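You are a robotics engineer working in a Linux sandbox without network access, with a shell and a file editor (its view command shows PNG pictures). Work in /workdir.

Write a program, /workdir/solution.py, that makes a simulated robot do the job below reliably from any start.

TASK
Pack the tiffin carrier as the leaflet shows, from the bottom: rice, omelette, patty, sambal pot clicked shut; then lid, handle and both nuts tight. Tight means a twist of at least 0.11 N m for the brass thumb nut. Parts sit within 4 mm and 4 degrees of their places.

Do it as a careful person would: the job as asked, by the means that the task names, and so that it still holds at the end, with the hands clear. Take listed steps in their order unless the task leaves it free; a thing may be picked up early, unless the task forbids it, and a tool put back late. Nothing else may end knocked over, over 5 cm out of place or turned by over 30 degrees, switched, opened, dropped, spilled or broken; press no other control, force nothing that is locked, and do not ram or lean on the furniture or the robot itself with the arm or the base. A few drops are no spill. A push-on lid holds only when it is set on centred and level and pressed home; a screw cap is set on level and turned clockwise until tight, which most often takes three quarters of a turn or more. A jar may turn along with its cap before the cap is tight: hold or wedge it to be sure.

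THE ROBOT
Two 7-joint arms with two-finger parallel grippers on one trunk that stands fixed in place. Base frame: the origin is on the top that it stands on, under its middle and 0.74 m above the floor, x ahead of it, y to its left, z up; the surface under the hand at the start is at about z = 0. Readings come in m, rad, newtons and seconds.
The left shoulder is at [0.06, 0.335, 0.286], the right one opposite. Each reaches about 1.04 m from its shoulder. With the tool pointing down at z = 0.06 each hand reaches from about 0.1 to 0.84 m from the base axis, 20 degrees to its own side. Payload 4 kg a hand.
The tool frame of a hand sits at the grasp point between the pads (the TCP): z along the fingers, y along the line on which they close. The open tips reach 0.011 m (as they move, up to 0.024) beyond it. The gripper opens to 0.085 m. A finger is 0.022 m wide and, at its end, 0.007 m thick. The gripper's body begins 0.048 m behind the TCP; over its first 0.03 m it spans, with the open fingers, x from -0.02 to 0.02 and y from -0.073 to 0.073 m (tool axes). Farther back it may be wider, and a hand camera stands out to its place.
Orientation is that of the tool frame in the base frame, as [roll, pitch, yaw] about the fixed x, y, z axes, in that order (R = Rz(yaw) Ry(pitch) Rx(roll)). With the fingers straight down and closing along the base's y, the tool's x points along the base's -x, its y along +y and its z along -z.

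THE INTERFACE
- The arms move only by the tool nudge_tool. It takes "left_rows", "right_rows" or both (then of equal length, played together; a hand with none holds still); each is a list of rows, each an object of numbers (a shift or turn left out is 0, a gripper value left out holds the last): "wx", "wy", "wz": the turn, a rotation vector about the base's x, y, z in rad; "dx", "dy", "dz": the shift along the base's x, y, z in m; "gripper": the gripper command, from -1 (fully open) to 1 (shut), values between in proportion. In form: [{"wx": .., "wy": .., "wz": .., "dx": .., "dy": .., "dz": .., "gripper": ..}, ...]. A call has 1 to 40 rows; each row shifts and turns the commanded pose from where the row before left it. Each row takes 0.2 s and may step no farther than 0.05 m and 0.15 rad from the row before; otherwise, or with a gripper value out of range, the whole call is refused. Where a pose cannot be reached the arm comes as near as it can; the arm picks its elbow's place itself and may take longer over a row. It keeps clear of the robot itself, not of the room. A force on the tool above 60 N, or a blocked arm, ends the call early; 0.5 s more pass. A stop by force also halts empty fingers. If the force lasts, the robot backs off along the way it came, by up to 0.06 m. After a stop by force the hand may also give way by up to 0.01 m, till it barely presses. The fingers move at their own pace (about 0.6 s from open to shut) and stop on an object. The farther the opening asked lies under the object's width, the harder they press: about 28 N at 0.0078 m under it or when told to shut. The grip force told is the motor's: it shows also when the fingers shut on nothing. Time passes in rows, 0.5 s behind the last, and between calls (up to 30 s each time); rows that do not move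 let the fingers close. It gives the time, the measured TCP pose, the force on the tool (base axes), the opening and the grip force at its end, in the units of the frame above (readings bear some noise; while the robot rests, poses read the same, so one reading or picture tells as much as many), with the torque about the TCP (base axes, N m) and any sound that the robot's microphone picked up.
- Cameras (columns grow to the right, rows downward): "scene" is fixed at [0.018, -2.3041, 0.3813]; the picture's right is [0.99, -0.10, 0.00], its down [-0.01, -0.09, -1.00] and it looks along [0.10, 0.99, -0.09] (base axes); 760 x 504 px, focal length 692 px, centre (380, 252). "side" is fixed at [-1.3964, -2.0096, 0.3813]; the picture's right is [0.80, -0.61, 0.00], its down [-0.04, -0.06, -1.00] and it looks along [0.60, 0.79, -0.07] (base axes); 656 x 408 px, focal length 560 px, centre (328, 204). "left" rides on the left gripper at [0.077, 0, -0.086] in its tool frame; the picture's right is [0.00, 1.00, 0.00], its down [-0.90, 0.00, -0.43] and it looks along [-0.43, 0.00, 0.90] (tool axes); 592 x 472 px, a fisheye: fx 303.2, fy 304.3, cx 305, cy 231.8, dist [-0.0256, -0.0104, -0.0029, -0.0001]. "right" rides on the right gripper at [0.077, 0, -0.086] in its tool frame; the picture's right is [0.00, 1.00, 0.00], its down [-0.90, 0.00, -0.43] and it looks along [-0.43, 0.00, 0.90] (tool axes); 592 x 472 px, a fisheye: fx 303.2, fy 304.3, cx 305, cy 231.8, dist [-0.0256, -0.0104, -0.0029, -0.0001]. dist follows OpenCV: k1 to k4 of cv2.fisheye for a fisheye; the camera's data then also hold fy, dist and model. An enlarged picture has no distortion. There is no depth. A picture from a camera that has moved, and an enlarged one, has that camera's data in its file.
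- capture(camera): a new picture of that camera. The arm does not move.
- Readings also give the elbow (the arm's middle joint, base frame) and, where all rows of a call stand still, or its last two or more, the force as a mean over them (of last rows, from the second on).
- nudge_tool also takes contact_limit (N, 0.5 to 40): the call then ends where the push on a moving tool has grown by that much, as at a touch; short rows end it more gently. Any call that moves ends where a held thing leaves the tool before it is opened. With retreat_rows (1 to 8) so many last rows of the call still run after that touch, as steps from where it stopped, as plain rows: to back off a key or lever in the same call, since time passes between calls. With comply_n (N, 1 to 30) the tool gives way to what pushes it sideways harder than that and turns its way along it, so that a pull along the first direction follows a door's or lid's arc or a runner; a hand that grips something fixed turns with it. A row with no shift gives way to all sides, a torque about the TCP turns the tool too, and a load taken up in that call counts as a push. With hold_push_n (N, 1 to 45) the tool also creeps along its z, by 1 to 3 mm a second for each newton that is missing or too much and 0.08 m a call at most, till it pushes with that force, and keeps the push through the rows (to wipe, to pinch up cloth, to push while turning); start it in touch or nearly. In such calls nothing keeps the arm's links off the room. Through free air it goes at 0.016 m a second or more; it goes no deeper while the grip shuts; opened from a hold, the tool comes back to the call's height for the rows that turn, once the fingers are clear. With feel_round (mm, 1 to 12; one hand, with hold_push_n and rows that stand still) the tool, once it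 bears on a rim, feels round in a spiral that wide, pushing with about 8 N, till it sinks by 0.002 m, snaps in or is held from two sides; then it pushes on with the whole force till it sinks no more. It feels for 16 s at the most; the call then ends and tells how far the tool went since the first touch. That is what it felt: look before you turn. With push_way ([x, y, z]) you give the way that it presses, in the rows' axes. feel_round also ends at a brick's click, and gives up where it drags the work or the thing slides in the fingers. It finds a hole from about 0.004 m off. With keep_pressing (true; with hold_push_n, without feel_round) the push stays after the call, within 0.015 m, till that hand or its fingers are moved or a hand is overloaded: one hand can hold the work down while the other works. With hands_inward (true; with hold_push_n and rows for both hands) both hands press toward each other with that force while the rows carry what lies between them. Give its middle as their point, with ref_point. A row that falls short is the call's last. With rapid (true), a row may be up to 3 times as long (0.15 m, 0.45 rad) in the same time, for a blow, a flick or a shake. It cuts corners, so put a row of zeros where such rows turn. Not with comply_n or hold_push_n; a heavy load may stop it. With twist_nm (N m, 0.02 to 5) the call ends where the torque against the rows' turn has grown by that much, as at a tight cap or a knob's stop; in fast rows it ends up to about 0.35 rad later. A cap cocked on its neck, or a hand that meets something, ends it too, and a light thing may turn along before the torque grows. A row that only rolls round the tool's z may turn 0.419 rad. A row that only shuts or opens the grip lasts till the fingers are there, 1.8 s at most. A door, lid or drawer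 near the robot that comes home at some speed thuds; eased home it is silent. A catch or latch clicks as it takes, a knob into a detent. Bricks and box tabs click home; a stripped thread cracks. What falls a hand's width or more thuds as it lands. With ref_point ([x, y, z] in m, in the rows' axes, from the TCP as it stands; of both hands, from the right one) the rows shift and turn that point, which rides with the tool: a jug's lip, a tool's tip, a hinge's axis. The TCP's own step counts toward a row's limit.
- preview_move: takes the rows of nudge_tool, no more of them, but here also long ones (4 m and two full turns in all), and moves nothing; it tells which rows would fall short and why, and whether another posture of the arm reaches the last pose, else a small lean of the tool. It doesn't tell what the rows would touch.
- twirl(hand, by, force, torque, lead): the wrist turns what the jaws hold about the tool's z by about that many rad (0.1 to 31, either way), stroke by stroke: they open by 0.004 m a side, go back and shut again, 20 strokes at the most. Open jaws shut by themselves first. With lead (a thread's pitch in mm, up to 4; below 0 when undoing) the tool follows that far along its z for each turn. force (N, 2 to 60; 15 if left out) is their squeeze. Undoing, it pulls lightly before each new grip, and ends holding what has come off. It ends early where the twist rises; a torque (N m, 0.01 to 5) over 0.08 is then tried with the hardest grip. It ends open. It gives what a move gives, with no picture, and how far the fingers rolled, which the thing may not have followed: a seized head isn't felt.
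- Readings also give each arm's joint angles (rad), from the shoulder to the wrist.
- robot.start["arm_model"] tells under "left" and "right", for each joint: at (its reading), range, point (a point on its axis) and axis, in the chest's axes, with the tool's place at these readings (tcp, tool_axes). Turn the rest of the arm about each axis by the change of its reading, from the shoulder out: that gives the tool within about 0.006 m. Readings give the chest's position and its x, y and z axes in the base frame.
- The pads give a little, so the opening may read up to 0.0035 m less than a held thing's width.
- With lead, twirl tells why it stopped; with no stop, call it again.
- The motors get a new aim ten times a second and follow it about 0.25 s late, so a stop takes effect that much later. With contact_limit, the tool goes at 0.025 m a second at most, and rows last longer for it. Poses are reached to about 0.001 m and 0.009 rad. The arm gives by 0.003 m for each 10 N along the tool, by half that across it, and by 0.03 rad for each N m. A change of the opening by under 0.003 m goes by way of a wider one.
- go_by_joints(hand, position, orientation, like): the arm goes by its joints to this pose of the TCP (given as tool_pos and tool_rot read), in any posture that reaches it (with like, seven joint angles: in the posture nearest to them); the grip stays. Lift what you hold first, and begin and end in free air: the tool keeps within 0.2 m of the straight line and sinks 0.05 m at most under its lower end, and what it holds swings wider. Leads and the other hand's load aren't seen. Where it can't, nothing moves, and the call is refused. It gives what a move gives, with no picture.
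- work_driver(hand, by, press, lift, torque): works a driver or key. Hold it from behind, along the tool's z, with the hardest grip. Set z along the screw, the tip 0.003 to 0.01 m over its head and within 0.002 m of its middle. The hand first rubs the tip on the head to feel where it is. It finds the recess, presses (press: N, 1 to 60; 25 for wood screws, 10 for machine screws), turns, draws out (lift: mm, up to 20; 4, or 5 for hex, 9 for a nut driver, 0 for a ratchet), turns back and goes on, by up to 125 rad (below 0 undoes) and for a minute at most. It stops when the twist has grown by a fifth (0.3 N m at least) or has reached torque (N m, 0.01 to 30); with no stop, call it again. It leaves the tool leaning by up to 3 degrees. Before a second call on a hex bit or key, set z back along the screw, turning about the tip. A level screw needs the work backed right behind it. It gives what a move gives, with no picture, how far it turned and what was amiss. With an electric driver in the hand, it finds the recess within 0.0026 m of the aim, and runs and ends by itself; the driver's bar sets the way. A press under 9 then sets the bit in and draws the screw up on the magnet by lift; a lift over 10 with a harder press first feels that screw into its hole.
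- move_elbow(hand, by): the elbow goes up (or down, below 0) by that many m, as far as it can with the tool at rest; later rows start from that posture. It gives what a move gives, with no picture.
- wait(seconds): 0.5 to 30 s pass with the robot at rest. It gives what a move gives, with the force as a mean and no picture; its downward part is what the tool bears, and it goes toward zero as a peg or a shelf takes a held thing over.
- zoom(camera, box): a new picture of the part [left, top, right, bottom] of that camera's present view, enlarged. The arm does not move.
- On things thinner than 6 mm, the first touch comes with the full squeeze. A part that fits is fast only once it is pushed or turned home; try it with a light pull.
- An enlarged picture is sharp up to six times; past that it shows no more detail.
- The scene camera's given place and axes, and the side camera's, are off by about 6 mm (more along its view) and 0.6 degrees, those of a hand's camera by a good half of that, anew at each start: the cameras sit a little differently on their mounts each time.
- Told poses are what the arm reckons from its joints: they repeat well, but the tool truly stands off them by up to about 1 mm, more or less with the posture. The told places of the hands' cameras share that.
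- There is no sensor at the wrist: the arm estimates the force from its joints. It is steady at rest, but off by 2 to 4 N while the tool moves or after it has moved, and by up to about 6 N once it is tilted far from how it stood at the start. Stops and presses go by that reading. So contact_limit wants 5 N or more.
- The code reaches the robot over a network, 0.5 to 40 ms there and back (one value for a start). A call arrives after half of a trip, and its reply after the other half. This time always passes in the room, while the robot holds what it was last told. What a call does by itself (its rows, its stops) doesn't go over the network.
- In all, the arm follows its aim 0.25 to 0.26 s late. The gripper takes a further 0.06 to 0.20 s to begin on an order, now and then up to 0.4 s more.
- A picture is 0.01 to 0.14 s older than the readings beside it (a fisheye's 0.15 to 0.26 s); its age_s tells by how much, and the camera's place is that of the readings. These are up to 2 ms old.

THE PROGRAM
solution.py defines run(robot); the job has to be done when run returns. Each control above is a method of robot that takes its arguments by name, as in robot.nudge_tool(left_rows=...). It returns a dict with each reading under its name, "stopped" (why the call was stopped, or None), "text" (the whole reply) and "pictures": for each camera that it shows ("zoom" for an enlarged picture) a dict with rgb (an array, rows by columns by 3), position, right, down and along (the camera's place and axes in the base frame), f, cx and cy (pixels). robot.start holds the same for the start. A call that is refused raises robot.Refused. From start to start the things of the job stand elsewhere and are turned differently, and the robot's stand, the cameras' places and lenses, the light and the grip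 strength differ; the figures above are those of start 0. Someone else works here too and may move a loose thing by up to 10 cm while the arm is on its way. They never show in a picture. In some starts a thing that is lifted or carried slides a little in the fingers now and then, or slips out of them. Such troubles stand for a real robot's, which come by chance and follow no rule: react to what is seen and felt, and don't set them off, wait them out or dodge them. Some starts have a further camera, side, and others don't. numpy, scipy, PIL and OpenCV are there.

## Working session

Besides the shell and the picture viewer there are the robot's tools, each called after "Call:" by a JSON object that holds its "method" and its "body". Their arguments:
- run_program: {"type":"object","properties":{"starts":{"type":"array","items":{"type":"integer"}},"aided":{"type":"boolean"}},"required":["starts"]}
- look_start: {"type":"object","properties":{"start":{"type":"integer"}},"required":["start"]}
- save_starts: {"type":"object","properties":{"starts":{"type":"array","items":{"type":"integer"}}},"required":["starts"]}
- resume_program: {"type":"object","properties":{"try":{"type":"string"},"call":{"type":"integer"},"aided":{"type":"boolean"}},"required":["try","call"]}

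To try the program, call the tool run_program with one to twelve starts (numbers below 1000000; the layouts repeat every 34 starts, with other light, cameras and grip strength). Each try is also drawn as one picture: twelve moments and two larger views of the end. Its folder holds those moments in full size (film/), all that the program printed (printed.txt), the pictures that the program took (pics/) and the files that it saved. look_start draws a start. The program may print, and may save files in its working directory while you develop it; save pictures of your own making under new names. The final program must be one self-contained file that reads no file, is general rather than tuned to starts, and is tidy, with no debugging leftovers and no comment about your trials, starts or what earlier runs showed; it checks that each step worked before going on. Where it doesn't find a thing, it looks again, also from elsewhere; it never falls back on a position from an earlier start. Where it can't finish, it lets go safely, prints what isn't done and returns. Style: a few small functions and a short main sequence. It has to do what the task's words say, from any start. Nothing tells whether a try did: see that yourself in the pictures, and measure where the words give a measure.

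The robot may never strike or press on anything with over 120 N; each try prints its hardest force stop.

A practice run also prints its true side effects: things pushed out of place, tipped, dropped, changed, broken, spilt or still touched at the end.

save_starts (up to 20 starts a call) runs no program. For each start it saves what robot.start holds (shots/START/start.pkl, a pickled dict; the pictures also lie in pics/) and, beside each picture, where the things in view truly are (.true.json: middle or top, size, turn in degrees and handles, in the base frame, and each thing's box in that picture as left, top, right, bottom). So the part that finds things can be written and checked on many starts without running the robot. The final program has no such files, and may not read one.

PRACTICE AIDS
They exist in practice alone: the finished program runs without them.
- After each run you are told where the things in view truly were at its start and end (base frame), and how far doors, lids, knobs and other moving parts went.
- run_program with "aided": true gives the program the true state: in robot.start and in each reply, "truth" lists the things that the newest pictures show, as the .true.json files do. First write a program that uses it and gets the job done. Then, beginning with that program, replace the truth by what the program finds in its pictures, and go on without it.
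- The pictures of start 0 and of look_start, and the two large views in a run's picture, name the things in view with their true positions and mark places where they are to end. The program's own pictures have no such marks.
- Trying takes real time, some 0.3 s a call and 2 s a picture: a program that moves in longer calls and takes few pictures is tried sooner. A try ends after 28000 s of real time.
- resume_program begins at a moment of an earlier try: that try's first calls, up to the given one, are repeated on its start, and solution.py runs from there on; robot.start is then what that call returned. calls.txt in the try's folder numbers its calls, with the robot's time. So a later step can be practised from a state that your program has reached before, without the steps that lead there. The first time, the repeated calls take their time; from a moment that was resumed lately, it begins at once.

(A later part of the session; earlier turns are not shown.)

```bash
cd /workdir && cat src/70* src/75* src/80*
```

```text
# ---------------------------------------------------------------- choosing grips and ways

TRAVEL_HEIGHT, SIGHT_GAP, APPROACH = 0.33, 0.025, 0.05
PICK_GAP, RELEASE_GAP = 0.016, 0.009
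CORNERS = np.indices((2, 2, 2)).reshape(3, -1).T


def hold_on(kind, pitch=0.0, along=0.0, side=0, angle=0.0):
    """A tool pose in a part's frame, leaning about the line on which the fingers close."""
    tips = shift(along, side * 0.053, kind.tips * MM + 0.011 * abs(np.sin(pitch)))
    return turn(z=angle) @ tips @ turn(y=pitch) @ shift(z=tip_reach(kind.span * MM)) @ FINGERS_DOWN


def plain_holds(kind):
    """Holds that suit the carrier. A tin is pinched by its wall, a little away from the ear on the camera's side."""
    return [hold_on(kind, side=side, angle=-0.21 * side) for side in ((1, -1) if kind is TIN else (0,))]


def odd_holds(kind, place):
    """Holds for a part in an awkward place, each with the hold that stands in for it when setting the part down."""
    if kind is NUT and lean(place) > 1.0:
        deep = shift(z=tip_reach(kind.span * MM) - 0.004) @ FINGERS_DOWN
        return [(shift(z=0.01) @ turn(y=sign * pitch) @ deep, hold_on(kind, sign * np.pi / 4))
                for pitch in (0.8, 1.0, 1.2) for sign in (1, -1)]
    pitches = (0, 0.2, -0.2, 0.4, -0.4, 0.6, -0.6, 0.78, -0.78)
    if kind is TIN:
        holds = [hold_on(kind, pitch, 0, side, angle)
                 for pitch in pitches[:5] for side in (1, -1) for angle in (0.7, 0, -0.7)]
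    else:
        alongs = (0, 0.045, -0.045) if kind is HANDLE else (0,)
        holds = [hold_on(kind, pitch, along) for pitch in pitches for along in alongs]
    return list(zip(holds, holds))


def spins(kind):
    return [turn(z=angle) for angle in np.arange(0, 360, 10 if kind.is_round else 180) * np.pi / 180]


def aligned(kind, place, hold, tool):
    """The grip on a part that is turned most nearly as this tool pose."""
    angle = heading(inverse(place) @ tool @ inverse(hold))
    return place @ turn(z=angle if kind.is_round else np.pi * np.round(angle / np.pi)) @ hold


def load_box(kind, hold):
    points = apply(inverse(hold), kind.cloud)
    return np.array([[points.min(axis=0), points.max(axis=0)]])


def at_height(tool, height):
    return shift(z=height - tool[2, 3]) @ tool


class Planner:
    """Judges tool poses for one part among the things that stand round it."""

    def __init__(self, scene, part=None):
        self.scene, self.part = scene, part

    @cached_property
    def points(self):
        others = [other.cloud for other in self.scene.loose if other is not self.part]
        return np.vstack([*self.scene.fixtures(), self.scene.carrier(), *others])

    def room(self, tool, boxes):
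        """The free space round boxes that ride with the tool."""
        points = apply(inverse(tool), self.points)
        points = points[np.all(np.abs(points[:, :2]) < 0.15, axis=1)][:, None]
        gaps = np.linalg.norm(np.maximum(np.maximum(boxes[:, 0] - points, points - boxes[:, 1]), 0), axis=2)
        corners = apply(tool, boxes[:, CORNERS, np.arange(3)].reshape(-1, 3))
        to_walls = WORKTOP_HALF - apply(inverse(self.scene.board), corners)[:, :2]
        to_ground = corners[:, 2] - self.scene.ground(corners, 2 * MM)
        return min(gaps.min(initial=1), to_walls.min() - 0.005, 6 * to_ground.min())

    def aloft(self, arm, tool):
        """A pose over this one from which the arm can swing: within reach and away from the walls."""
        lifted = at_height(tool, max(TRAVEL_HEIGHT, tool[2, 3]))
        for spot in (lifted, upright(lifted @ FINGERS_DOWN) @ FINGERS_DOWN):
            wrist = arm.wrist(spot)
            spare = np.sqrt((LONGEST - 0.015) ** 2 - wrist[2] ** 2) / np.linalg.norm(wrist[:2]) - 1
            spot = shift(*wrist[:2] * min(spare, 0)) @ spot
            excess = np.maximum(apply(inverse(self.scene.board), spot[:3, 3])[:2] + 0.15 - WORKTOP_HALF, 0)
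            spot = pose(-self.scene.board[:3, :2] @ excess) @ spot
            if arm.posture(spot) is not None:
                break
        return spot

    def way_up(self, arm, tool):
        """From a working pose straight up as far as the arm goes, then to where it can swing."""
        steps = (at_height(tool, height) for height in np.arange(TRAVEL_HEIGHT, tool[2, 3], -0.015))
        return next((step for step in steps if arm.posture(step) is not None), tool), self.aloft(arm, tool)

    def merit(self, arm, tool, hold, opening, lowest):
        """Free space on the way to a pose, less a little for a twisted wrist; minus infinity if it won't do."""
        joints = arm.posture(tool)
        crowded = gap(tool, pose(self.scene.berth(-arm.side))) < 0.24
        if joints is None or crowded or lean(tool) > 0.95 or tool[2, 2] > 0:
            return -np.inf
        kind, hand = self.part.kind, hand_boxes(self.part.kind.span * MM + opening)
        room = self.room(tool, hand)
        raised, aloft = self.way_up(arm, tool @ shift(z=-APPROACH))
        if room < 0.002 or raised[2, 3] < lowest or arm.posture(aloft) is None:
            return -np.inf
        loaded = np.vstack([hand, load_box(kind, hold)])
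        room = min(room, self.room(tool @ shift(z=-APPROACH), hand),
                   *(self.room(raised + share * (aloft - raised), loaded) for share in (0, 0.5)))
        return min(room, 0.015) - 0.002 * abs(joints[6]) - 0.01 * lean(tool) if room > 0.002 else -np.inf

    def options(self, arm, place, hold, opening, lowest=0.15):
        """The usable tool poses for a part at a place, the best first."""
        tools = [place @ spin @ hold for spin in spins(self.part.kind)]
        found = [(tool, self.merit(arm, tool, hold, opening, lowest)) for tool in tools]
        return sorted((option for option in found if option[1] > -np.inf), key=lambda option: -option[1])

    def seating(self, arm, seat, hold, rod_tips):
        """The best tool pose for the part's seat, the poses from which to sight the rods first, and its merit."""
        height = rod_tips[0][2] + SIGHT_GAP + hold[2, 3]
        boxes = np.vstack([hand_boxes(self.part.kind.span * MM), load_box(self.part.kind, hold)])
        for tool, merit in self.options(arm, seat, hold, RELEASE_GAP, height)[:5]:
            sights = [self.vantage(arm, at_height(tool, height), boxes, tip + lattice((14, 14, 0), 14))
                      for tip in rod_tips]
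            if all(sight is not None for sight in sights):
                return tool, sights, merit
        return None

    def picks(self, arm, hold):
        return [(tool, merit - 0.05 * max(np.linalg.norm(arm.wrist(tool)) - 0.5, 0))
                for tool, merit in self.options(arm, self.part.place, hold, PICK_GAP)[:1]]

    def plan(self, arms, seat, rod_tips):
        """An arm, a hold and the tool's pose at the part; and a spot to set it down, if one hold won't do it all."""
        kind = self.part.kind
        placers = [(arm, hold, found[2]) for arm in arms for hold in plain_holds(kind)
                   if (found := self.seating(arm, seat, hold, rod_tips))]
        direct = [((arm, hold, tool, None), min(merit, seating + 0.008))
                  for arm, hold, seating in placers for tool, merit in self.picks(arm, hold)]
        if direct:
            return best(direct)[0]
        relayed = [((arm, hold, tool, stand_in), merit) for hold, stand_in in odd_holds(kind, self.part.place)
                   for arm in arms for tool, merit in self.picks(arm, hold)]
        for (arm, hold, tool, stand_in), _ in sorted(relayed, key=lambda option: -option[1]):
            for placer, _, _ in sorted(placers, key=lambda option: option[0] is not arm):
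                if (spot := self.free_spot(arm, stand_in, placer)) is not None:
                    return arm, hold, tool, spot
        raise Trouble(f"there is no way to take hold of the {kind.name}")

    def free_spot(self, arm, hold, next_arm):
        """A tool pose that sets the part down on a clear flat spot, handy for the next arm."""
        kind = self.part.kind
        size = np.linalg.norm(kind.cloud[:, :2], axis=1).max()
        spots = apply(self.scene.board, lattice((260, 520, 0), 20))
        spots = spots[self.scene.ground(spots, size + 0.02) == self.scene.ground(spots, -size)]
        clear = KDTree(self.points[:, :2]).query(spots[:, :2])[0] - size
        strain = sum(np.abs(np.linalg.norm(spots[:, :2] - each.shoulder[:2], axis=1) - 0.42) for each in (arm, next_arm))
        for index in np.argsort(0.15 * strain - np.minimum(clear, 0.07))[:12]:
            for yaw in np.arange(4) * np.pi / 4 if clear[index] > 0.02 else ():
                place = self.scene.lying(kind, spots[index], yaw)
                found = self.options(arm, place, hold, PICK_GAP)
                if found and any(self.options(next_arm, place, plain, PICK_GAP) for plain in plain_holds(kind)):
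                    return found[0][0]
        return None

    def vantage(self, arm, tool, boxes, targets):
        """The tool pose shifted so that its camera sees all these points, from as nearly overhead as can be."""
        overhead = np.mean(targets, axis=0) - (tool @ arm.mount)[:3, 3]
        for offset in sorted(lattice((140, 140, 0), 10), key=np.linalg.norm):
            spot = shift(*(overhead + offset)[:2]) @ tool
            sight = View(arm.lens, spot @ arm.mount, spot, np.delete(boxes, (10, 11), axis=0))
            if sight.shows(targets).all() and arm.posture(spot) is not None and self.room(spot, boxes) > 0.012:
                return spot
        return None


# ---------------------------------------------------------------- looking closely, gripping, letting go

def close_view(arm, part, margin):
    view = arm.look(part.middle, part.size + margin)
    return view.smoothed(part.middle, 0.0025) if part.kind.is_soft else view


def reaches(kind):
    return (2, 1.5, 1, 1) if kind.is_soft else (2, 1.5, 1, 0.7, 0.5)


def locate(arm, kind, guesses, span=9):
    """The pose of a resting part within so many mm of the guesses, seen from close by."""
    view = close_view(arm, Part(kind, guesses[0]), span * MM)
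    slack = (3, 3, 2, 8, 8, 0) if kind is NUT else (3, 3, 0.7, 1.5, 1.5, 0 if kind.is_round else 4)
    place, score = search([view], kind.outline, guesses, lattice((span, span, 0), 1), slack, reaches(kind), tries=8)
    if score < 0.4:
        raise Trouble(f"the {kind.name} is not where it was")
    return place


def locate_rod(arm, sight, tip):
    arm.move(sight)
    for span in (8, 20):
        place, score = search([arm.look(tip, (span + 12) * MM)], tip_outline, [pose(tip)],
                              lattice((span, span, 0), 0.3), (2, 2, 0.5, 0, 0, 0), (0.5, 0.4, 0.3, 0.2))
        if score > 0.4:
            return place[:3, 3]
    raise Trouble("the carrier is not where it was")


def hold_seen(arm, kind, hold):
    """How the part really sits between the fingers."""
    place = arm.tool @ inverse(hold)
    view = close_view(arm, Part(kind, place), 0.008)
    guesses = [arm.tool @ turn(y=angle) @ inverse(hold) for angle in ((0,) if kind.is_soft else (0, 0.1, -0.1))]
    slack = (2, 0.5, 2, 0, 0, 0) if kind.is_soft else (2, 0.5, 2, 1, 2, 0 if kind.is_round else 2)
    results = [fit([view], kind.outline, place, slack, (3, *reaches(kind))),
               search([view], kind.outline, guesses, lattice((6, 0, 8), 1) @ arm.tool[:3, :3].T, slack, reaches(kind))]
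    place, score = results[int(results[1][1] > results[0][1] + 0.05)]
    if score < 0.3:
        raise Trouble(f"the {kind.name} does not show between the fingers")
    return inverse(place) @ arm.tool


def squeeze(arm, kind):
    """Grips a hard part fully, and food just firmly enough to carry it."""
    for width in kind.span * MM - np.arange(0.0018, 0.008, 0.0005) if kind.is_soft else ():
        arm.set_grip(width + 0.0052)
        arm.set_grip(width)
        if arm.reading("grip_force") > 2.4:
            break
    if not kind.is_soft:
        arm.set_grip(0.0)
    if abs(arm.width - kind.span * MM) > (0.006 if kind.is_soft else 0.0025):
        raise Trouble(f"the fingers did not close on the {kind.name}")


def lower(arm, kind, goal):
    """Brings the held part down to its rest, food without pressing it; returns how far too high it stays."""
    if kind.is_soft:
        arm.move(shift(z=0.0015) @ goal, 0.005)
    else:
        arm.feel(shift(z=-OVERSHOOT) @ goal)
    return arm.tool[2, 3] - goal[2, 3]


def line_up(arm, kind, hold, tool, place, height):
    """Brings the held part exactly over a place, its foot at this height; returns the hold and the goal."""
    arm.move(at_height(tool, height + hold[2, 3]), 0.008, contact_limit=9)
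    hold = hold_seen(arm, kind, hold)
    tool = aligned(kind, place, hold, tool)
    if lean(tool) > 0.3:
        raise Trouble(f"the {kind.name} has turned in the fingers")
    arm.settle(at_height(tool, height + hold[2, 3]))
    return hold, tool


def thread(arm, kind, hold):
    """Lets the rods into the holes, and sees that they have not pushed the part askew."""
    arm.feel(shift(z=-0.011) @ arm.tool)
    change = difference(inverse(hold_seen(arm, kind, hold)), inverse(hold))
    if np.linalg.norm(change[:3]) > 0.003 or np.linalg.norm(change[3:5]) > 0.05:
        raise Trouble(f"the {kind.name} has caught on a rod")


def click_shut(arm):
    arm.nudge(np.zeros(6), 6, hold_push_n=20)
    if "snap" not in arm.sounds:
        arm.nudge(np.zeros(6), 6, hold_push_n=25, feel_round=3, may_stop=True)
    if "snap" not in arm.sounds:
        raise Trouble("the pot lid did not click")


OVERSHOOT, SEAT_TOLERANCE = 0.003, 0.003


# ---------------------------------------------------------------- the job

# The parts from the bottom up, each with its seat: mm along the line of the rods, and over the frame's foot.
ORDER = [(TIN, 0, 4.5), (RICE, 0, 9), (TIN, 0, 46.5), (OMELETTE, 0, 51), (TIN, 0, 88.5), (PATTY, 0, 93), (TIN, 0, 130.5),
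         (POT, 0, 135), (POT_LID, 0, 152), (LID, 0, 173), (HANDLE, 0, 196), (NUT, ROD_X, 215), (NUT, -ROD_X, 215)]
PLAINEST_FIRST = [TIN, LID, HANDLE, OMELETTE, PATTY, POT, NUT, FRAME, RICE, POT_LID]
ATTEMPTS, TIGHT = 5, 0.16


class Job:
    def __init__(self, robot):
        self.arms = [Arm(robot, hand) for hand in HANDS]
        self.scene, self.load = None, None

    # ---- moving about

    def station(self, arm, point):
        """A pose high over the worktop, with the camera on the inner side."""
        return Planner(self.scene).aloft(arm, pose(point) @ turn(z=arm.side * np.pi / 2) @ FINGERS_DOWN)

    def rise(self, arm):
        for tool in Planner(self.scene).way_up(arm, arm.tool):
            arm.move(tool, 0.04)

    def park(self, arm):
        spot = self.station(arm, self.scene.berth(arm.side))
        if gap(arm.tool, spot) > 0.02:
            self.rise(arm)
            arm.swing(spot)

    def go_to(self, arm, tool, width=None):
        """Clears the other arm away, swings over a pose and comes down to it."""
        self.park(next(other for other in self.arms if other is not arm))
        if np.any(abs(difference(tool, arm.tool)) > 20 * GRAIN):
            raised, aloft = Planner(self.scene).way_up(arm, tool)
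            self.rise(arm)
            arm.swing(aloft)
            arm.move(raised)
        arm.move(tool, width=width)
        if width is not None and abs(arm.width - width) > 0.002:
            arm.set_grip(width)

    # ---- finding the things

    def prepare(self):
        for arm in self.arms:
            arm.calibrate()
        self.scene = Scene(find_board([arm.view(arm.lens) for arm in self.arms]))

    def overview(self, x, y):
        views, (left, right) = [], self.arms
        for arm, reach in ((right, 0.44), (left, 0.14), (left, 0.36), (right, 0.16)):
            self.rise(arm)
            arm.swing(self.station(arm, apply(self.scene.board, (x, arm.side * (reach + y), 0.41))))
            views.append(arm.look())
        return views

    def survey(self):
        """Looks over the whole worktop, and again from elsewhere while anything is missing."""
        scene, views = self.scene, []
        kinds = [kind for kind, _, _ in ORDER[len(scene.stack):]] + [FRAME] * (not scene.stack)
        for x, y in ((0.02, 0), (-0.06, 0.06)):
            views += self.overview(x, y)
            scene.board = fit(views, board_outline, scene.board, (10, 10, 0, 0, 0, 2), (6, 4, 3, 2))[0]
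            scene.leaflet = find_leaflet(views, scene.board)
            if scene.stack:
                scene.frame.place = scene.find_carrier(views)
            parts = scene.find(sorted(kinds, key=PLAINEST_FIRST.index), views)
            if len(parts) == len(kinds):
                break
        scene.loose = [part for part in parts if part.kind is not FRAME]
        if not scene.stack:
            scene.frame = next((part for part in parts if part.kind is FRAME), None)
        if scene.frame is None:
            raise Trouble("the frame is not to be seen")

    def next_part(self, kind):
        parts = [part for part in self.scene.loose if part.kind is kind]
        if not parts:
            raise Trouble(f"the {kind.name} is not to be seen")
        to_board = inverse(self.scene.board)
        return min(parts, key=lambda part: (apply(to_board, part.middle)[1] < 0, part.middle[0]))

    # ---- carrying the things

    def reach(self, arm, part, hold, tool):
        """Finds a part again from close by and puts the open fingers round it; False if it takes a new plan."""
        kind, back = part.kind, shift(z=-APPROACH)
        self.go_to(arm, tool @ back, kind.span * MM + PICK_GAP)
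        part.place = locate(arm, kind, self.scene.postures(part))
        grip = aligned(kind, part.place, hold, tool)
        if (np.any(abs(difference(grip, tool)) > 25 * GRAIN)
                or Planner(self.scene, part).merit(arm, grip, hold, PICK_GAP, 0.15) == -np.inf):
            return False
        arm.settle(grip @ back)
        arm.move(grip, 0.005, contact_limit=9)
        arm.settle(grip)
        return True

    def lift(self, arm, part, hold):
        squeeze(arm, part.kind)
        self.load = arm, part, hold
        arm.move(arm.tool @ shift(z=-APPROACH), 0.01)

    def release(self):
        arm, part, hold = self.load
        part.place, self.load = arm.tool @ inverse(hold), None
        arm.set_grip(part.kind.span * MM + RELEASE_GAP)
        arm.move(arm.tool @ shift(z=-APPROACH), 0.015)

    def set_down(self, spot):
        arm, part, hold = self.load
        self.go_to(arm, spot @ shift(z=-APPROACH))
        arm.move(shift(z=0.012) @ spot, 0.008, contact_limit=9)
        lower(arm, part.kind, spot)
        self.release()
        part.place = self.scene.resting(part.kind, part.middle, heading(part.place))[0]

    def fetch(self, part, seat):
        """Takes a part in a hold that suits its seat, by way of a free spot if need be."""
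        for _ in range(ATTEMPTS):
            arm, hold, tool, spot = Planner(self.scene, part).plan(
                self.arms, self.scene.frame.place @ seat, self.scene.rod_tips(seat))
            if self.reach(arm, part, hold, tool):
                self.lift(arm, part, hold)
                if spot is None:
                    return
                self.set_down(spot)
        raise Trouble(f"the {part.kind.name} could not be taken up")

    def mount(self, seat):
        """Sights the rods and lowers the held part onto its seat."""
        (arm, part, hold), scene = self.load, self.scene
        kind, tips = part.kind, scene.rod_tips(seat)
        seating = Planner(scene, part).seating(arm, scene.frame.place @ seat, hold, tips)
        if seating is None:
            raise Trouble(f"the {arm.hand} arm has no way to the carrier")
        tool, sights, _ = seating
        self.go_to(arm, sights[0])
        scene.follow(tips, np.array([locate_rod(arm, sight, tip) for sight, tip in zip(sights, tips)]))
        place, arm.sounds = scene.frame.place @ seat, ""
        first_touch = place[2, 3] + 0.008 if kind.holes is None else tips[0][2] - kind.holes * MM
        for height in (tips[0][2] + SIGHT_GAP, first_touch + 0.004):
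            hold, tool = line_up(arm, kind, hold, tool, place, height)
            self.load = arm, part, hold
        if kind.holes is not None and kind is not NUT:
            thread(arm, kind, hold)
        lower(arm, kind, tool)
        if kind is POT_LID:
            click_shut(arm)
        elif abs(arm.tool[2, 3] - tool[2, 3]) > SEAT_TOLERANCE:
            raise Trouble(f"the {kind.name} does not come to its seat")
        self.release()
        part.place = locate(arm, kind, [part.place])

    # ---- the steps

    def pack(self, kind, seat):
        """Brings a part to its seat and sees that it sits there."""
        scene, part = self.scene, self.next_part(kind)
        if kind is POT_LID:
            seat = at_height(pose(scene.stack[-1].place[:3, 3]), seat[2, 3])
        for _ in range(ATTEMPTS):
            self.fetch(part, seat)
            self.mount(seat)
            if gap(part.place, scene.frame.place @ seat) < 0.003:
                scene.loose.remove(part)
                scene.stack.append(Part(kind, inverse(scene.frame.place) @ part.place))
                return
        raise Trouble(f"the {kind.name} does not stay on its seat")

    def reach_top(self):
        """Puts the fingers of the nearer arm round the part that was put on last."""
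        top = self.scene.stack[-1]
        part, hold = Part(top.kind, upright(self.scene.frame.place @ top.place)), hold_on(top.kind)
        arm = min(self.arms, key=lambda arm: gap(arm.tool, part.place))
        tool = aligned(part.kind, part.place, hold, arm.tool)
        self.go_to(arm, tool @ shift(z=-APPROACH), part.kind.span * MM + RELEASE_GAP)
        tool = aligned(part.kind, upright(locate(arm, part.kind, [part.place])), hold, tool)
        arm.settle(tool @ shift(z=-APPROACH))
        arm.move(tool, 0.005, contact_limit=9)
        arm.settle(tool)
        return arm

    def tighten(self):
        arm = self.reach_top()
        tool = arm.tool
        for _ in range(12):
            if arm.act("twirl", may_stop=True, hand=arm.hand, by=2 * np.pi, force=20, torque=TIGHT, lead=1.0):
                break
            arm.settle(at_height(tool, arm.tool[2, 3]))
        arm.move(arm.tool @ shift(z=-APPROACH), 0.015)
        locate(arm, NUT, [tool @ inverse(hold_on(NUT)) @ shift(z=arm.tool[2, 3] - APPROACH - tool[2, 3])])

    # ---- when something goes wrong

    def put_aside(self):
        """Sets down what is still in the hand, on a free spot."""
        if self.load and self.load[0].width > self.load[1].kind.span * MM - 0.003:
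            arm, part, hold = self.load
            spot = Planner(self.scene, part).free_spot(arm, plain_holds(part.kind)[0], arm)
            if spot is not None:
                self.set_down(spot)
        self.load = None

    def recover(self):
        self.put_aside()
        for arm in sorted(self.arms, key=lambda arm: arm.tool[2, 3]):
            self.park(arm)
        self.survey()

    def insist(self, step, *arguments):
        """Does a step; after any trouble it looks at everything anew and tries again."""
        for attempt in range(ATTEMPTS):
            try:
                if attempt:
                    self.recover()
                return step(*arguments)
            except Trouble as trouble:
                print(f"trouble: {trouble}")
        raise Trouble("too many attempts")


def run(robot):
    job = Job(robot)
    job.prepare()
    job.insist(job.survey)
    for kind, x, z in ORDER:
        job.insist(job.pack, kind, shift(x * MM, 0, z * MM))
        if kind is NUT:
            job.insist(job.tighten)
    for arm in job.arms:
        job.park(arm)
```

```bash
cd /workdir && cat dev/harness.py dev/ex8.py dev/build.sh dev/calls.py dev/show.py dev/moves.py; ls runs/010_start6
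```

```text
# ======== development harness
import pickle, sys, time, traceback
np.set_printoptions(precision=2,suppress=True,linewidth=200)
NAMES={TIN:'enamel tin',LID:'enamel lid',OMELETTE:'spring onion omelette',NUT:'brass thumb nut',PATTY:'potato patty',POT:'sambal pot',RICE:'rice mound',POT_LID:'sambal pot lid',FRAME:'tiffin frame',HANDLE:'carrying handle'}
class Spy:
    def __init__(s,robot):
        s.r=robot; s.start=robot.start; s.Refused=robot.Refused; s.log=[]; s.last=robot.start; s.n=0; s.seen=[]
        s.keep('start',{},robot.start)
    def keep(s,name,k,r):
        e={a:b for a,b in r.items() if a!='pictures'}; e['wall']=time.time(); s.log.append((name,k,e)); s.seen=r.get('truth') or s.seen
        if 'left_tool_pos' in r: s.last=r
        if r.get('heard') or (r.get('stopped') and 'as much as was asked' not in r['stopped']): say('  !',name,r.get('heard',''),(r.get('stopped') or '')[:230])
    def __getattr__(s,name):
        f=getattr(s.r,name)
        def g(**k):
            s.n+=1
            try: r=f(**k)
            except s.Refused as e:
                s.log.append((name,k,{'refused':str(e)})); raise
            s.keep(name,k,r); return r
        return g
SPY=None; VIEWS=[]; NOTES=[]
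def say(*a): print(f"[{SPY.n} {SPY.last['t']:.0f}s]" if SPY else '',*a,flush=True)
def perr(p): return np.r_[p[:3,3]*1e3,np.degrees(Rotation.from_matrix(p[:3,:3]).as_rotvec())]
def tnear(kind,p):
    c=[t for t in SPY.seen if t['name']==NAMES[kind]]
    return min(c,key=lambda t:np.linalg.norm(np.array(t['centre'])-p)) if c else None
def versus(kind,place):
    m=Part(kind,place).middle; t=tnear(kind,m); s='at %s tilt %.1f'%(place[:3,3]*1e3,np.degrees(np.arccos(min(1,place[2,2]))))
    if t: s+=' | err %s foot %.0f tilt %s'%((m-t['centre'])[:2]*1e3,t['foot_top_z'][0]*1e3,t.get('tilt'))+('' if kind.is_round else ' dyaw %.1f'%((np.degrees(heading(place))-t['yaw']+90)%180-90))
    return s
def hook(owner,name,before=None,after=None):
    f=globals()[name] if owner is None else getattr(owner,name)
    def g(*a,**k):
        if before: before(*a,**k)
        r=f(*a,**k)
        if after: after(r,*a,**k)
        return r
    if owner is None: globals()[name]=g
    else: setattr(owner,name,g)
SC=[0,None]
def _s(r,views,outline,guesses,*a,**k): SC[:]=r[1],r[0]; NOTES.append((SPY.n,guesses[0],r[0],r[1]))
hook(None,'search',after=_s)
def _v(v,arm,*a,**k): VIEWS.append((SPY.n,SPY.seen,dict(v.picture,rgb=cv2.imencode('.png',v.picture['rgb'][...,::-1])[1]),v.camera,v.tool,v.screens,arm.hand,arm.mount))
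hook(Arm,'look',after=_v)
hook(None,'locate',after=lambda r,arm,kind,g,*a,**k:say('  locate',kind.name,'%.2f'%SC[0],versus(kind,r),'moved %.1f'%(gap(r,g[0])*1e3)))
def _rod(r,arm,sight,tip):
    t=tnear(FRAME,tip); e=''
    if t:
        T=apply(pose((*t['centre'][:2],.23))@turn(z=np.radians(t['yaw'])),[(.066,0,0),(-.066,0,0)]); e=min(r-T,key=np.linalg.norm)*1e3
    say('  rod %.2f'%SC[0],(r-tip)*1e3,'err',e)
hook(None,'locate_rod',after=_rod)
hook(None,'hold_seen',after=lambda r,arm,kind,hold:say('  hold %.2f'%SC[0],perr(hold@inverse(r)),versus(kind,arm.tool@inverse(r)),'g %.1f'%arm.reading('grip_force')))
hook(None,'squeeze',after=lambda r,arm,kind:say('  squeeze w %.1f g %.1f'%(arm.width*1e3,arm.reading('grip_force'))))
hook(None,'lower',after=lambda r,arm,kind,goal:say('  lower %.1f'%(r*1e3),'F',arm.reading('wrist_force'),'off',difference(arm.tool,goal)[:2]*1e3,'stop' if arm.readings['stopped'] else ''))
hook(Planner,'plan',after=lambda r,s,*a:say(' plan',s.part.kind.name,r[0].hand,'lean %.0f'%np.degrees(lean(r[2])),'relay' if r[3] is not None else ''))
hook(Job,'pack',before=lambda s,kind,seat:say('PACK',kind.name),after=lambda r,s,kind,seat:say(' seated',perr(s.scene.stack[-1].place)))
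def _sv(r,s):
    say('survey',len(s.scene.loose),'board',perr(s.scene.board)[[0,1,5]],'frame',perr(s.scene.frame.place)[[0,1,5]])
hook(Job,'survey',after=_sv)
def _act(r,arm,control,*a,**k):
    if control=='twirl': say('  twirl z %.1f'%(arm.tool[2,3]*1e3),'lean %.1f'%np.degrees(lean(arm.tool)),'T',arm.reading('torque'),[l for l in arm.readings['text'].split('\n') if not l.startswith(('left_','right_','chest','t:','left joints allow','right joints allow','truth'))][:5])
hook(Arm,'act',after=_act)
_run=run
def run(robot):
    global SPY
    out=open('out.txt','w'); old=sys.stdout; sys.stdout=out; t0=time.time(); SPY=Spy(robot)
    try: globals().get('main',_run)(SPY)
    except Exception: traceback.print_exc(file=out); traceback.print_exc(file=old,limit=-1)
    sys.stdout=old; out.close(); L=open('out.txt').read().split('\n')
    print('real %.0f s, robot %.0f s, calls %d, cpu %.0f, seated %d'%(time.time()-t0,SPY.last['t'],SPY.n,time.process_time(),sum(' seated ' in l for l in L)),[l[:70] for l in L if l.startswith(('trouble','not done','Not done'))][:5])
    pickle.dump(SPY.log,open('spy.pkl','wb')); pickle.dump(VIEWS,open('views.pkl','wb')); pickle.dump(NOTES,open('notes.pkl','wb'))
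OVERSHOOT,SEAT_TOLERANCE=.006,.006
#!/bin/bash
# build.sh experiment.py : src + harness + experiment
cd /workdir; cat src/*.py dev/harness.py "$@" > solution.py; python -m py_compile solution.py && wc -l solution.py
import sys,pickle,numpy as np
np.set_printoptions(precision=1,suppress=True,linewidth=200)
L=pickle.load(open(f'runs/{sys.argv[1]}/spy.pkl','rb'))
for spec in sys.argv[2:]:
  a,b=map(int,spec.split('-')); print('--')
  for i in range(a,min(b+1,len(L))):
    n,k,e=L[i]; h=k.get('hand') or ('left' if 'left_rows' in k else 'right' if 'right_rows' in k else None)
    s=f'{i} {n} '
    rows=k.get('left_rows') or k.get('right_rows')
    if rows: s+='%d rows %s %s%s '%(len(rows),np.array([sum(r.get(x,0) for r in rows) for x in('dx','dy','dz')])*1e3,np.degrees([sum(r.get(x,0) for r in rows) for x in('wx','wy','wz')]),' grip %.1f'%((1-rows[0]['gripper'])*42.6) if 'gripper' in rows[0] else '')+str({x:y for x,y in k.items() if 'rows' not in x} or '')
    if n=='go_by_joints': s+=str(np.array(k['position'])*1e3)+' like '+str(np.round(k['like'],2).tolist())
    if h and 't' in e: s+=' -> t%.1f %s %s %s w%.1f g%.1f F%s'%(e['t'],h[0],np.array(e[h+'_tool_pos'])*1e3,np.degrees(e[h+'_tool_rot']),e[h+'_width']*1e3,e[h+'_grip_force'],np.array(e[h+'_wrist_force']))+(' J'+str(np.round(e[h+'_joint angles'],2).tolist()) if n=='go_by_joints' or '-j' in sys.argv[0:1] else '')
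    print(s,(e.get('stopped') or '')[:90],e.get('heard',''),e.get('refused',''),[l[:160] for l in e.get('text','').split('\n') if n=='nudge_tool' and not l.startswith(('left_','right_','chest','t:','left joints allow','right joints allow','truth','stopped','heard'))] or '')
exec(open('dev/geo2.py').read())
ims=[]
for spec in sys.argv[2:]:
    run,kind,ns=spec.split(':'); ns=list(map(int,ns.split(','))); V=runviews(run,ns); N=notes(run)
    for n in ns:
        v=V[n]; im=draw(v,globals()[kind].outline,N[n][1],r=1.5) if kind and n in N else bgr(v); cv2.putText(im,f'{run[4:]} {n}'+(' %.2f'%N[n][2] if n in N else ''),(5,22),0,.7,(0,255,255),2); ims.append(im)
mont(ims,int(sys.argv[1]),sc=min(1,1500/int(sys.argv[1])/600))
"""things whose true place jumps between pictures while not near a hand"""
import sys,pickle,numpy as np
for run in sys.argv[1:]:
    L=pickle.load(open(f'runs/{run}/spy.pkl','rb')); known=[]; print('==',run); last=None
    for i,(n,k,e) in enumerate(L):
        if 'left_tool_pos' in e: last=e
        for t in e.get('truth') or []:
            if 'tilt' not in t or 'board' in t['name']: continue
            c=np.array(t['centre'])
            if any(a==t['name'] and np.linalg.norm(c-b)<.006 for a,b in known): continue
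            held=min(np.linalg.norm(c-last[h+'_tool_pos']) for h in('left','right'))<.062 and c[2]>.05
            fr=[b for a,b in known if 'frame' in a]; onc=fr and np.linalg.norm((c-fr[-1])[:2])<.005 and 'frame' not in t['name']
            known.append((t['name'],c))
            if i>23 and not held and not onc or (i>0 and sum(a==t['name'] for a,b in known)>{'enamel tin':4,'brass thumb nut':2}.get(t['name'],1) and i<=23): print(' ',i,t['name'],t['centre'],'yaw',t['yaw'],'tilt',t['tilt'])
calls.txt
film
film.png
notes.pkl
out.txt
pics
printed.txt
solution.py
spy.pkl
views.pkl
```

```bash
cd /workdir && cut -c1-220 runs/010_start6/out.txt | tail -60
```

```text
[564 852s]  seated [ -1.19  -0.5  194.77  -0.58   0.55  -0.05]
[564 852s] PACK nut
[564 852s]  plan nut left lean 0 
[570 861s]   locate nut 0.66 at [ 230.5  -318.34    8.23] tilt 1.0 | err [ 0.37 -0.4 ] foot 8 tilt 0 moved 0.8
[575 869s]   squeeze w 24.9 g 33.3
[577 872s]   ! nudge_tool thud 
[578 873s]   ! nudge_tool  stopped in row 1 (left hand): the held thing left the tool; the commanded pose is now the measured one
trouble: stopped in row 1 (left hand): the held thing left the tool; the commanded pose is now the measured one
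[597 902s] survey 2 board [338.45  13.44   0.16] frame [307.92  24.27 103.52]
[597 902s] PACK nut
[597 902s]  plan nut left lean 0 
[606 921s]   locate nut 0.70 at [ 243.85 -317.48    8.24] tilt 0.5 | err [-0.17 -0.55] foot 8 tilt 0 moved 0.6
[610 928s]   squeeze w 25.5 g 33.7
[617 938s]   rod 0.77 [0.26 0.23 0.02] err [ 0.51  0.26 -0.32]
[620 943s]   hold 0.68 [ 0.36 -0.05 -0.86 -0.02  0.33 -0.  ] at [290.75  89.49 253.86] tilt 0.6 | err [-0.33  0.52] foot 255 tilt 1 g 34.0
[624 946s]   hold 0.73 [ 0.01  0.03 -0.02 -0.03  0.1  -0.  ] at [291.92  89.07 234.04] tilt 0.7 | err [-0.17  0.12] foot 235 tilt 1 g 33.8
[626 949s]   lower -0.8 F [0.3, 1.3, 0.8] off [-0.12 -0.14] stop
[630 952s]   locate nut 0.69 at [291.25  89.   222.71] tilt 1.7 | err [-0.58 -0.18] foot 223 tilt 0 moved 0.2
[630 952s]  seated [ 65.8    0.39 215.05   0.69  -1.98  30.  ]
[632 954s]   locate nut 0.71 at [291.58  88.65 223.36] tilt 1.2 | err [-0.3  -0.48] foot 223 tilt 0 moved 0.5
[635 990s]   twirl z 249.9 lean 0.5 T [-0.14, 0.14, 0.11] ['fingers rolled: 6.283', 'strokes: 4']
[637 1023s]   twirl z 249.2 lean 0.5 T [0.06, 0.1, 0.07] ['fingers rolled: 6.283', 'strokes: 4']
[639 1056s]   twirl z 247.7 lean 0.9 T [0.03, -0.01, 0.06] ['fingers rolled: 6.283', 'strokes: 4']
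[641 1081s]   twirl z 246.1 lean 0.3 T [0.11, 0.17, 0.08] ['fingers rolled: 6.283', 'strokes: 3']
[644 1112s]   twirl z 245.1 lean 0.2 T [-0.02, -0.01, 0.1] ['fingers rolled: 6.283', 'strokes: 3']
[647 1152s]   ! twirl  the twist at the wrist rose to the torque asked for
[647 1152s]   twirl z 244.5 lean 0.6 T [-0.06, -0.07, 0.2] ['fingers rolled: 5.62', 'strokes: 4', 'stopped: the twist at the wrist rose to the torque asked for']
[650 1154s]   locate nut 0.69 at [292.21  92.01 216.68] tilt 0.8 | err [0.11 0.02] foot 217 tilt 0 moved 3.4
[650 1154s] PACK nut
[650 1154s]  plan nut right lean 0 
[657 1173s]   locate nut 0.77 at [ 449.66 -472.38    0.4 ] tilt 0.7 | err [-0.25 -0.35] foot 0 tilt 0 moved 1.4
[661 1180s]   squeeze w 25.5 g 34.2
[663 1182s]   ! nudge_tool  stopped in row 1 (right hand): the held thing left the tool; the commanded pose is now the measured one
trouble: stopped in row 1 (right hand): the held thing left the tool; the commanded pose is now the measured one
[679 1210s] survey 1 board [339.45  12.39  -0.22] frame [308.18  24.5  103.52]
[679 1210s] PACK nut
[679 1210s]  plan nut right lean 0 
[685 1223s]   locate nut 0.71 at [ 445.49 -479.06   10.57] tilt 89.9 | err [-1.    0.33] foot -5 tilt 90 moved 8.5
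[685 1223s]  plan nut right lean 21 relay
[691 1235s]   locate nut 0.75 at [ 447.11 -477.46   10.73] tilt 89.8 | err [0.76 1.89] foot -5 tilt 90 moved 2.3
[696 1243s]   squeeze w 26.0 g 33.9
[702 1263s]   lower -4.3 F [0.2, -0.8, 4.5] off [ 0.08 -0.  ] 
[704 1266s]  plan nut right lean 0 
[710 1281s]   locate nut 0.71 at [ 444.55 -154.67    7.87] tilt 0.9 | err [ 0.67 -0.71] foot 8 tilt 0 moved 5.1
[713 1287s]   squeeze w 25.5 g 33.5
[720 1296s]   rod 0.66 [-1.23  2.44  0.03] err [ 0.33 -0.29  0.22]
[723 1300s]   hold 0.78 [ 0.59 -0.14  0.08 -0.1   0.34  0.11] at [320.92 -39.25 255.4 ] tilt 0.5 | err [-0.15 -0.28] foot 256 tilt 1 g 33.7
[727 1304s]   hold 0.75 [ 0.05  0.   -0.03  0.1  -0.01 -0.4 ] at [321.21 -36.71 234.37] tilt 0.5 | err [ 0.15 -0.67] foot 235 tilt 1 g 34.3
[728 1306s]   lower -1.0 F [0.3, 0.2, 1.6] off [-0.25 -0.03] stop
[732 1309s]   locate nut 0.70 at [321.26 -36.86 222.96] tilt 1.5 | err [ 0.23 -0.65] foot 223 tilt 0 moved 0.4
[732 1309s]  seated [-66.24   0.02 214.77   1.6    0.18 129.7 ]
[735 1311s]   locate nut 0.72 at [321.46 -36.51 223.32] tilt 1.0 | err [ 0.44 -0.37] foot 223 tilt 0 moved 0.4
[740 1349s]   twirl z 250.8 lean 0.5 T [0.09, -0.21, -0.17] ['fingers rolled: 6.283', 'strokes: 4']
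[742 1381s]   twirl z 250.4 lean 0.6 T [-0.21, -0.02, -0.15] ['fingers rolled: 6.283', 'strokes: 4']
[744 1415s]   twirl z 249.0 lean 0.5 T [-0.21, -0.04, -0.19] ['fingers rolled: 6.283', 'strokes: 4']
[746 1448s]   twirl z 247.9 lean 0.8 T [0.06, -0.16, -0.22] ['fingers rolled: 6.283', 'strokes: 4']
[748 1481s]   twirl z 246.1 lean 0.4 T [-0.1, -0.13, -0.27] ['fingers rolled: 6.283', 'strokes: 4']
[750 1512s]   ! twirl  the twist at the wrist rose to the torque asked for
[750 1512s]   twirl z 245.1 lean 0.3 T [-0.02, -0.22, -0.22] ['fingers rolled: 5.445', 'strokes: 4', 'stopped: the twist at the wrist rose to the torque asked for']
[753 1514s]   locate nut 0.68 at [322.03 -37.05 217.7 ] tilt 1.8 | err [ 0.78 -0.08] foot 217 tilt 0 moved 0.8
```

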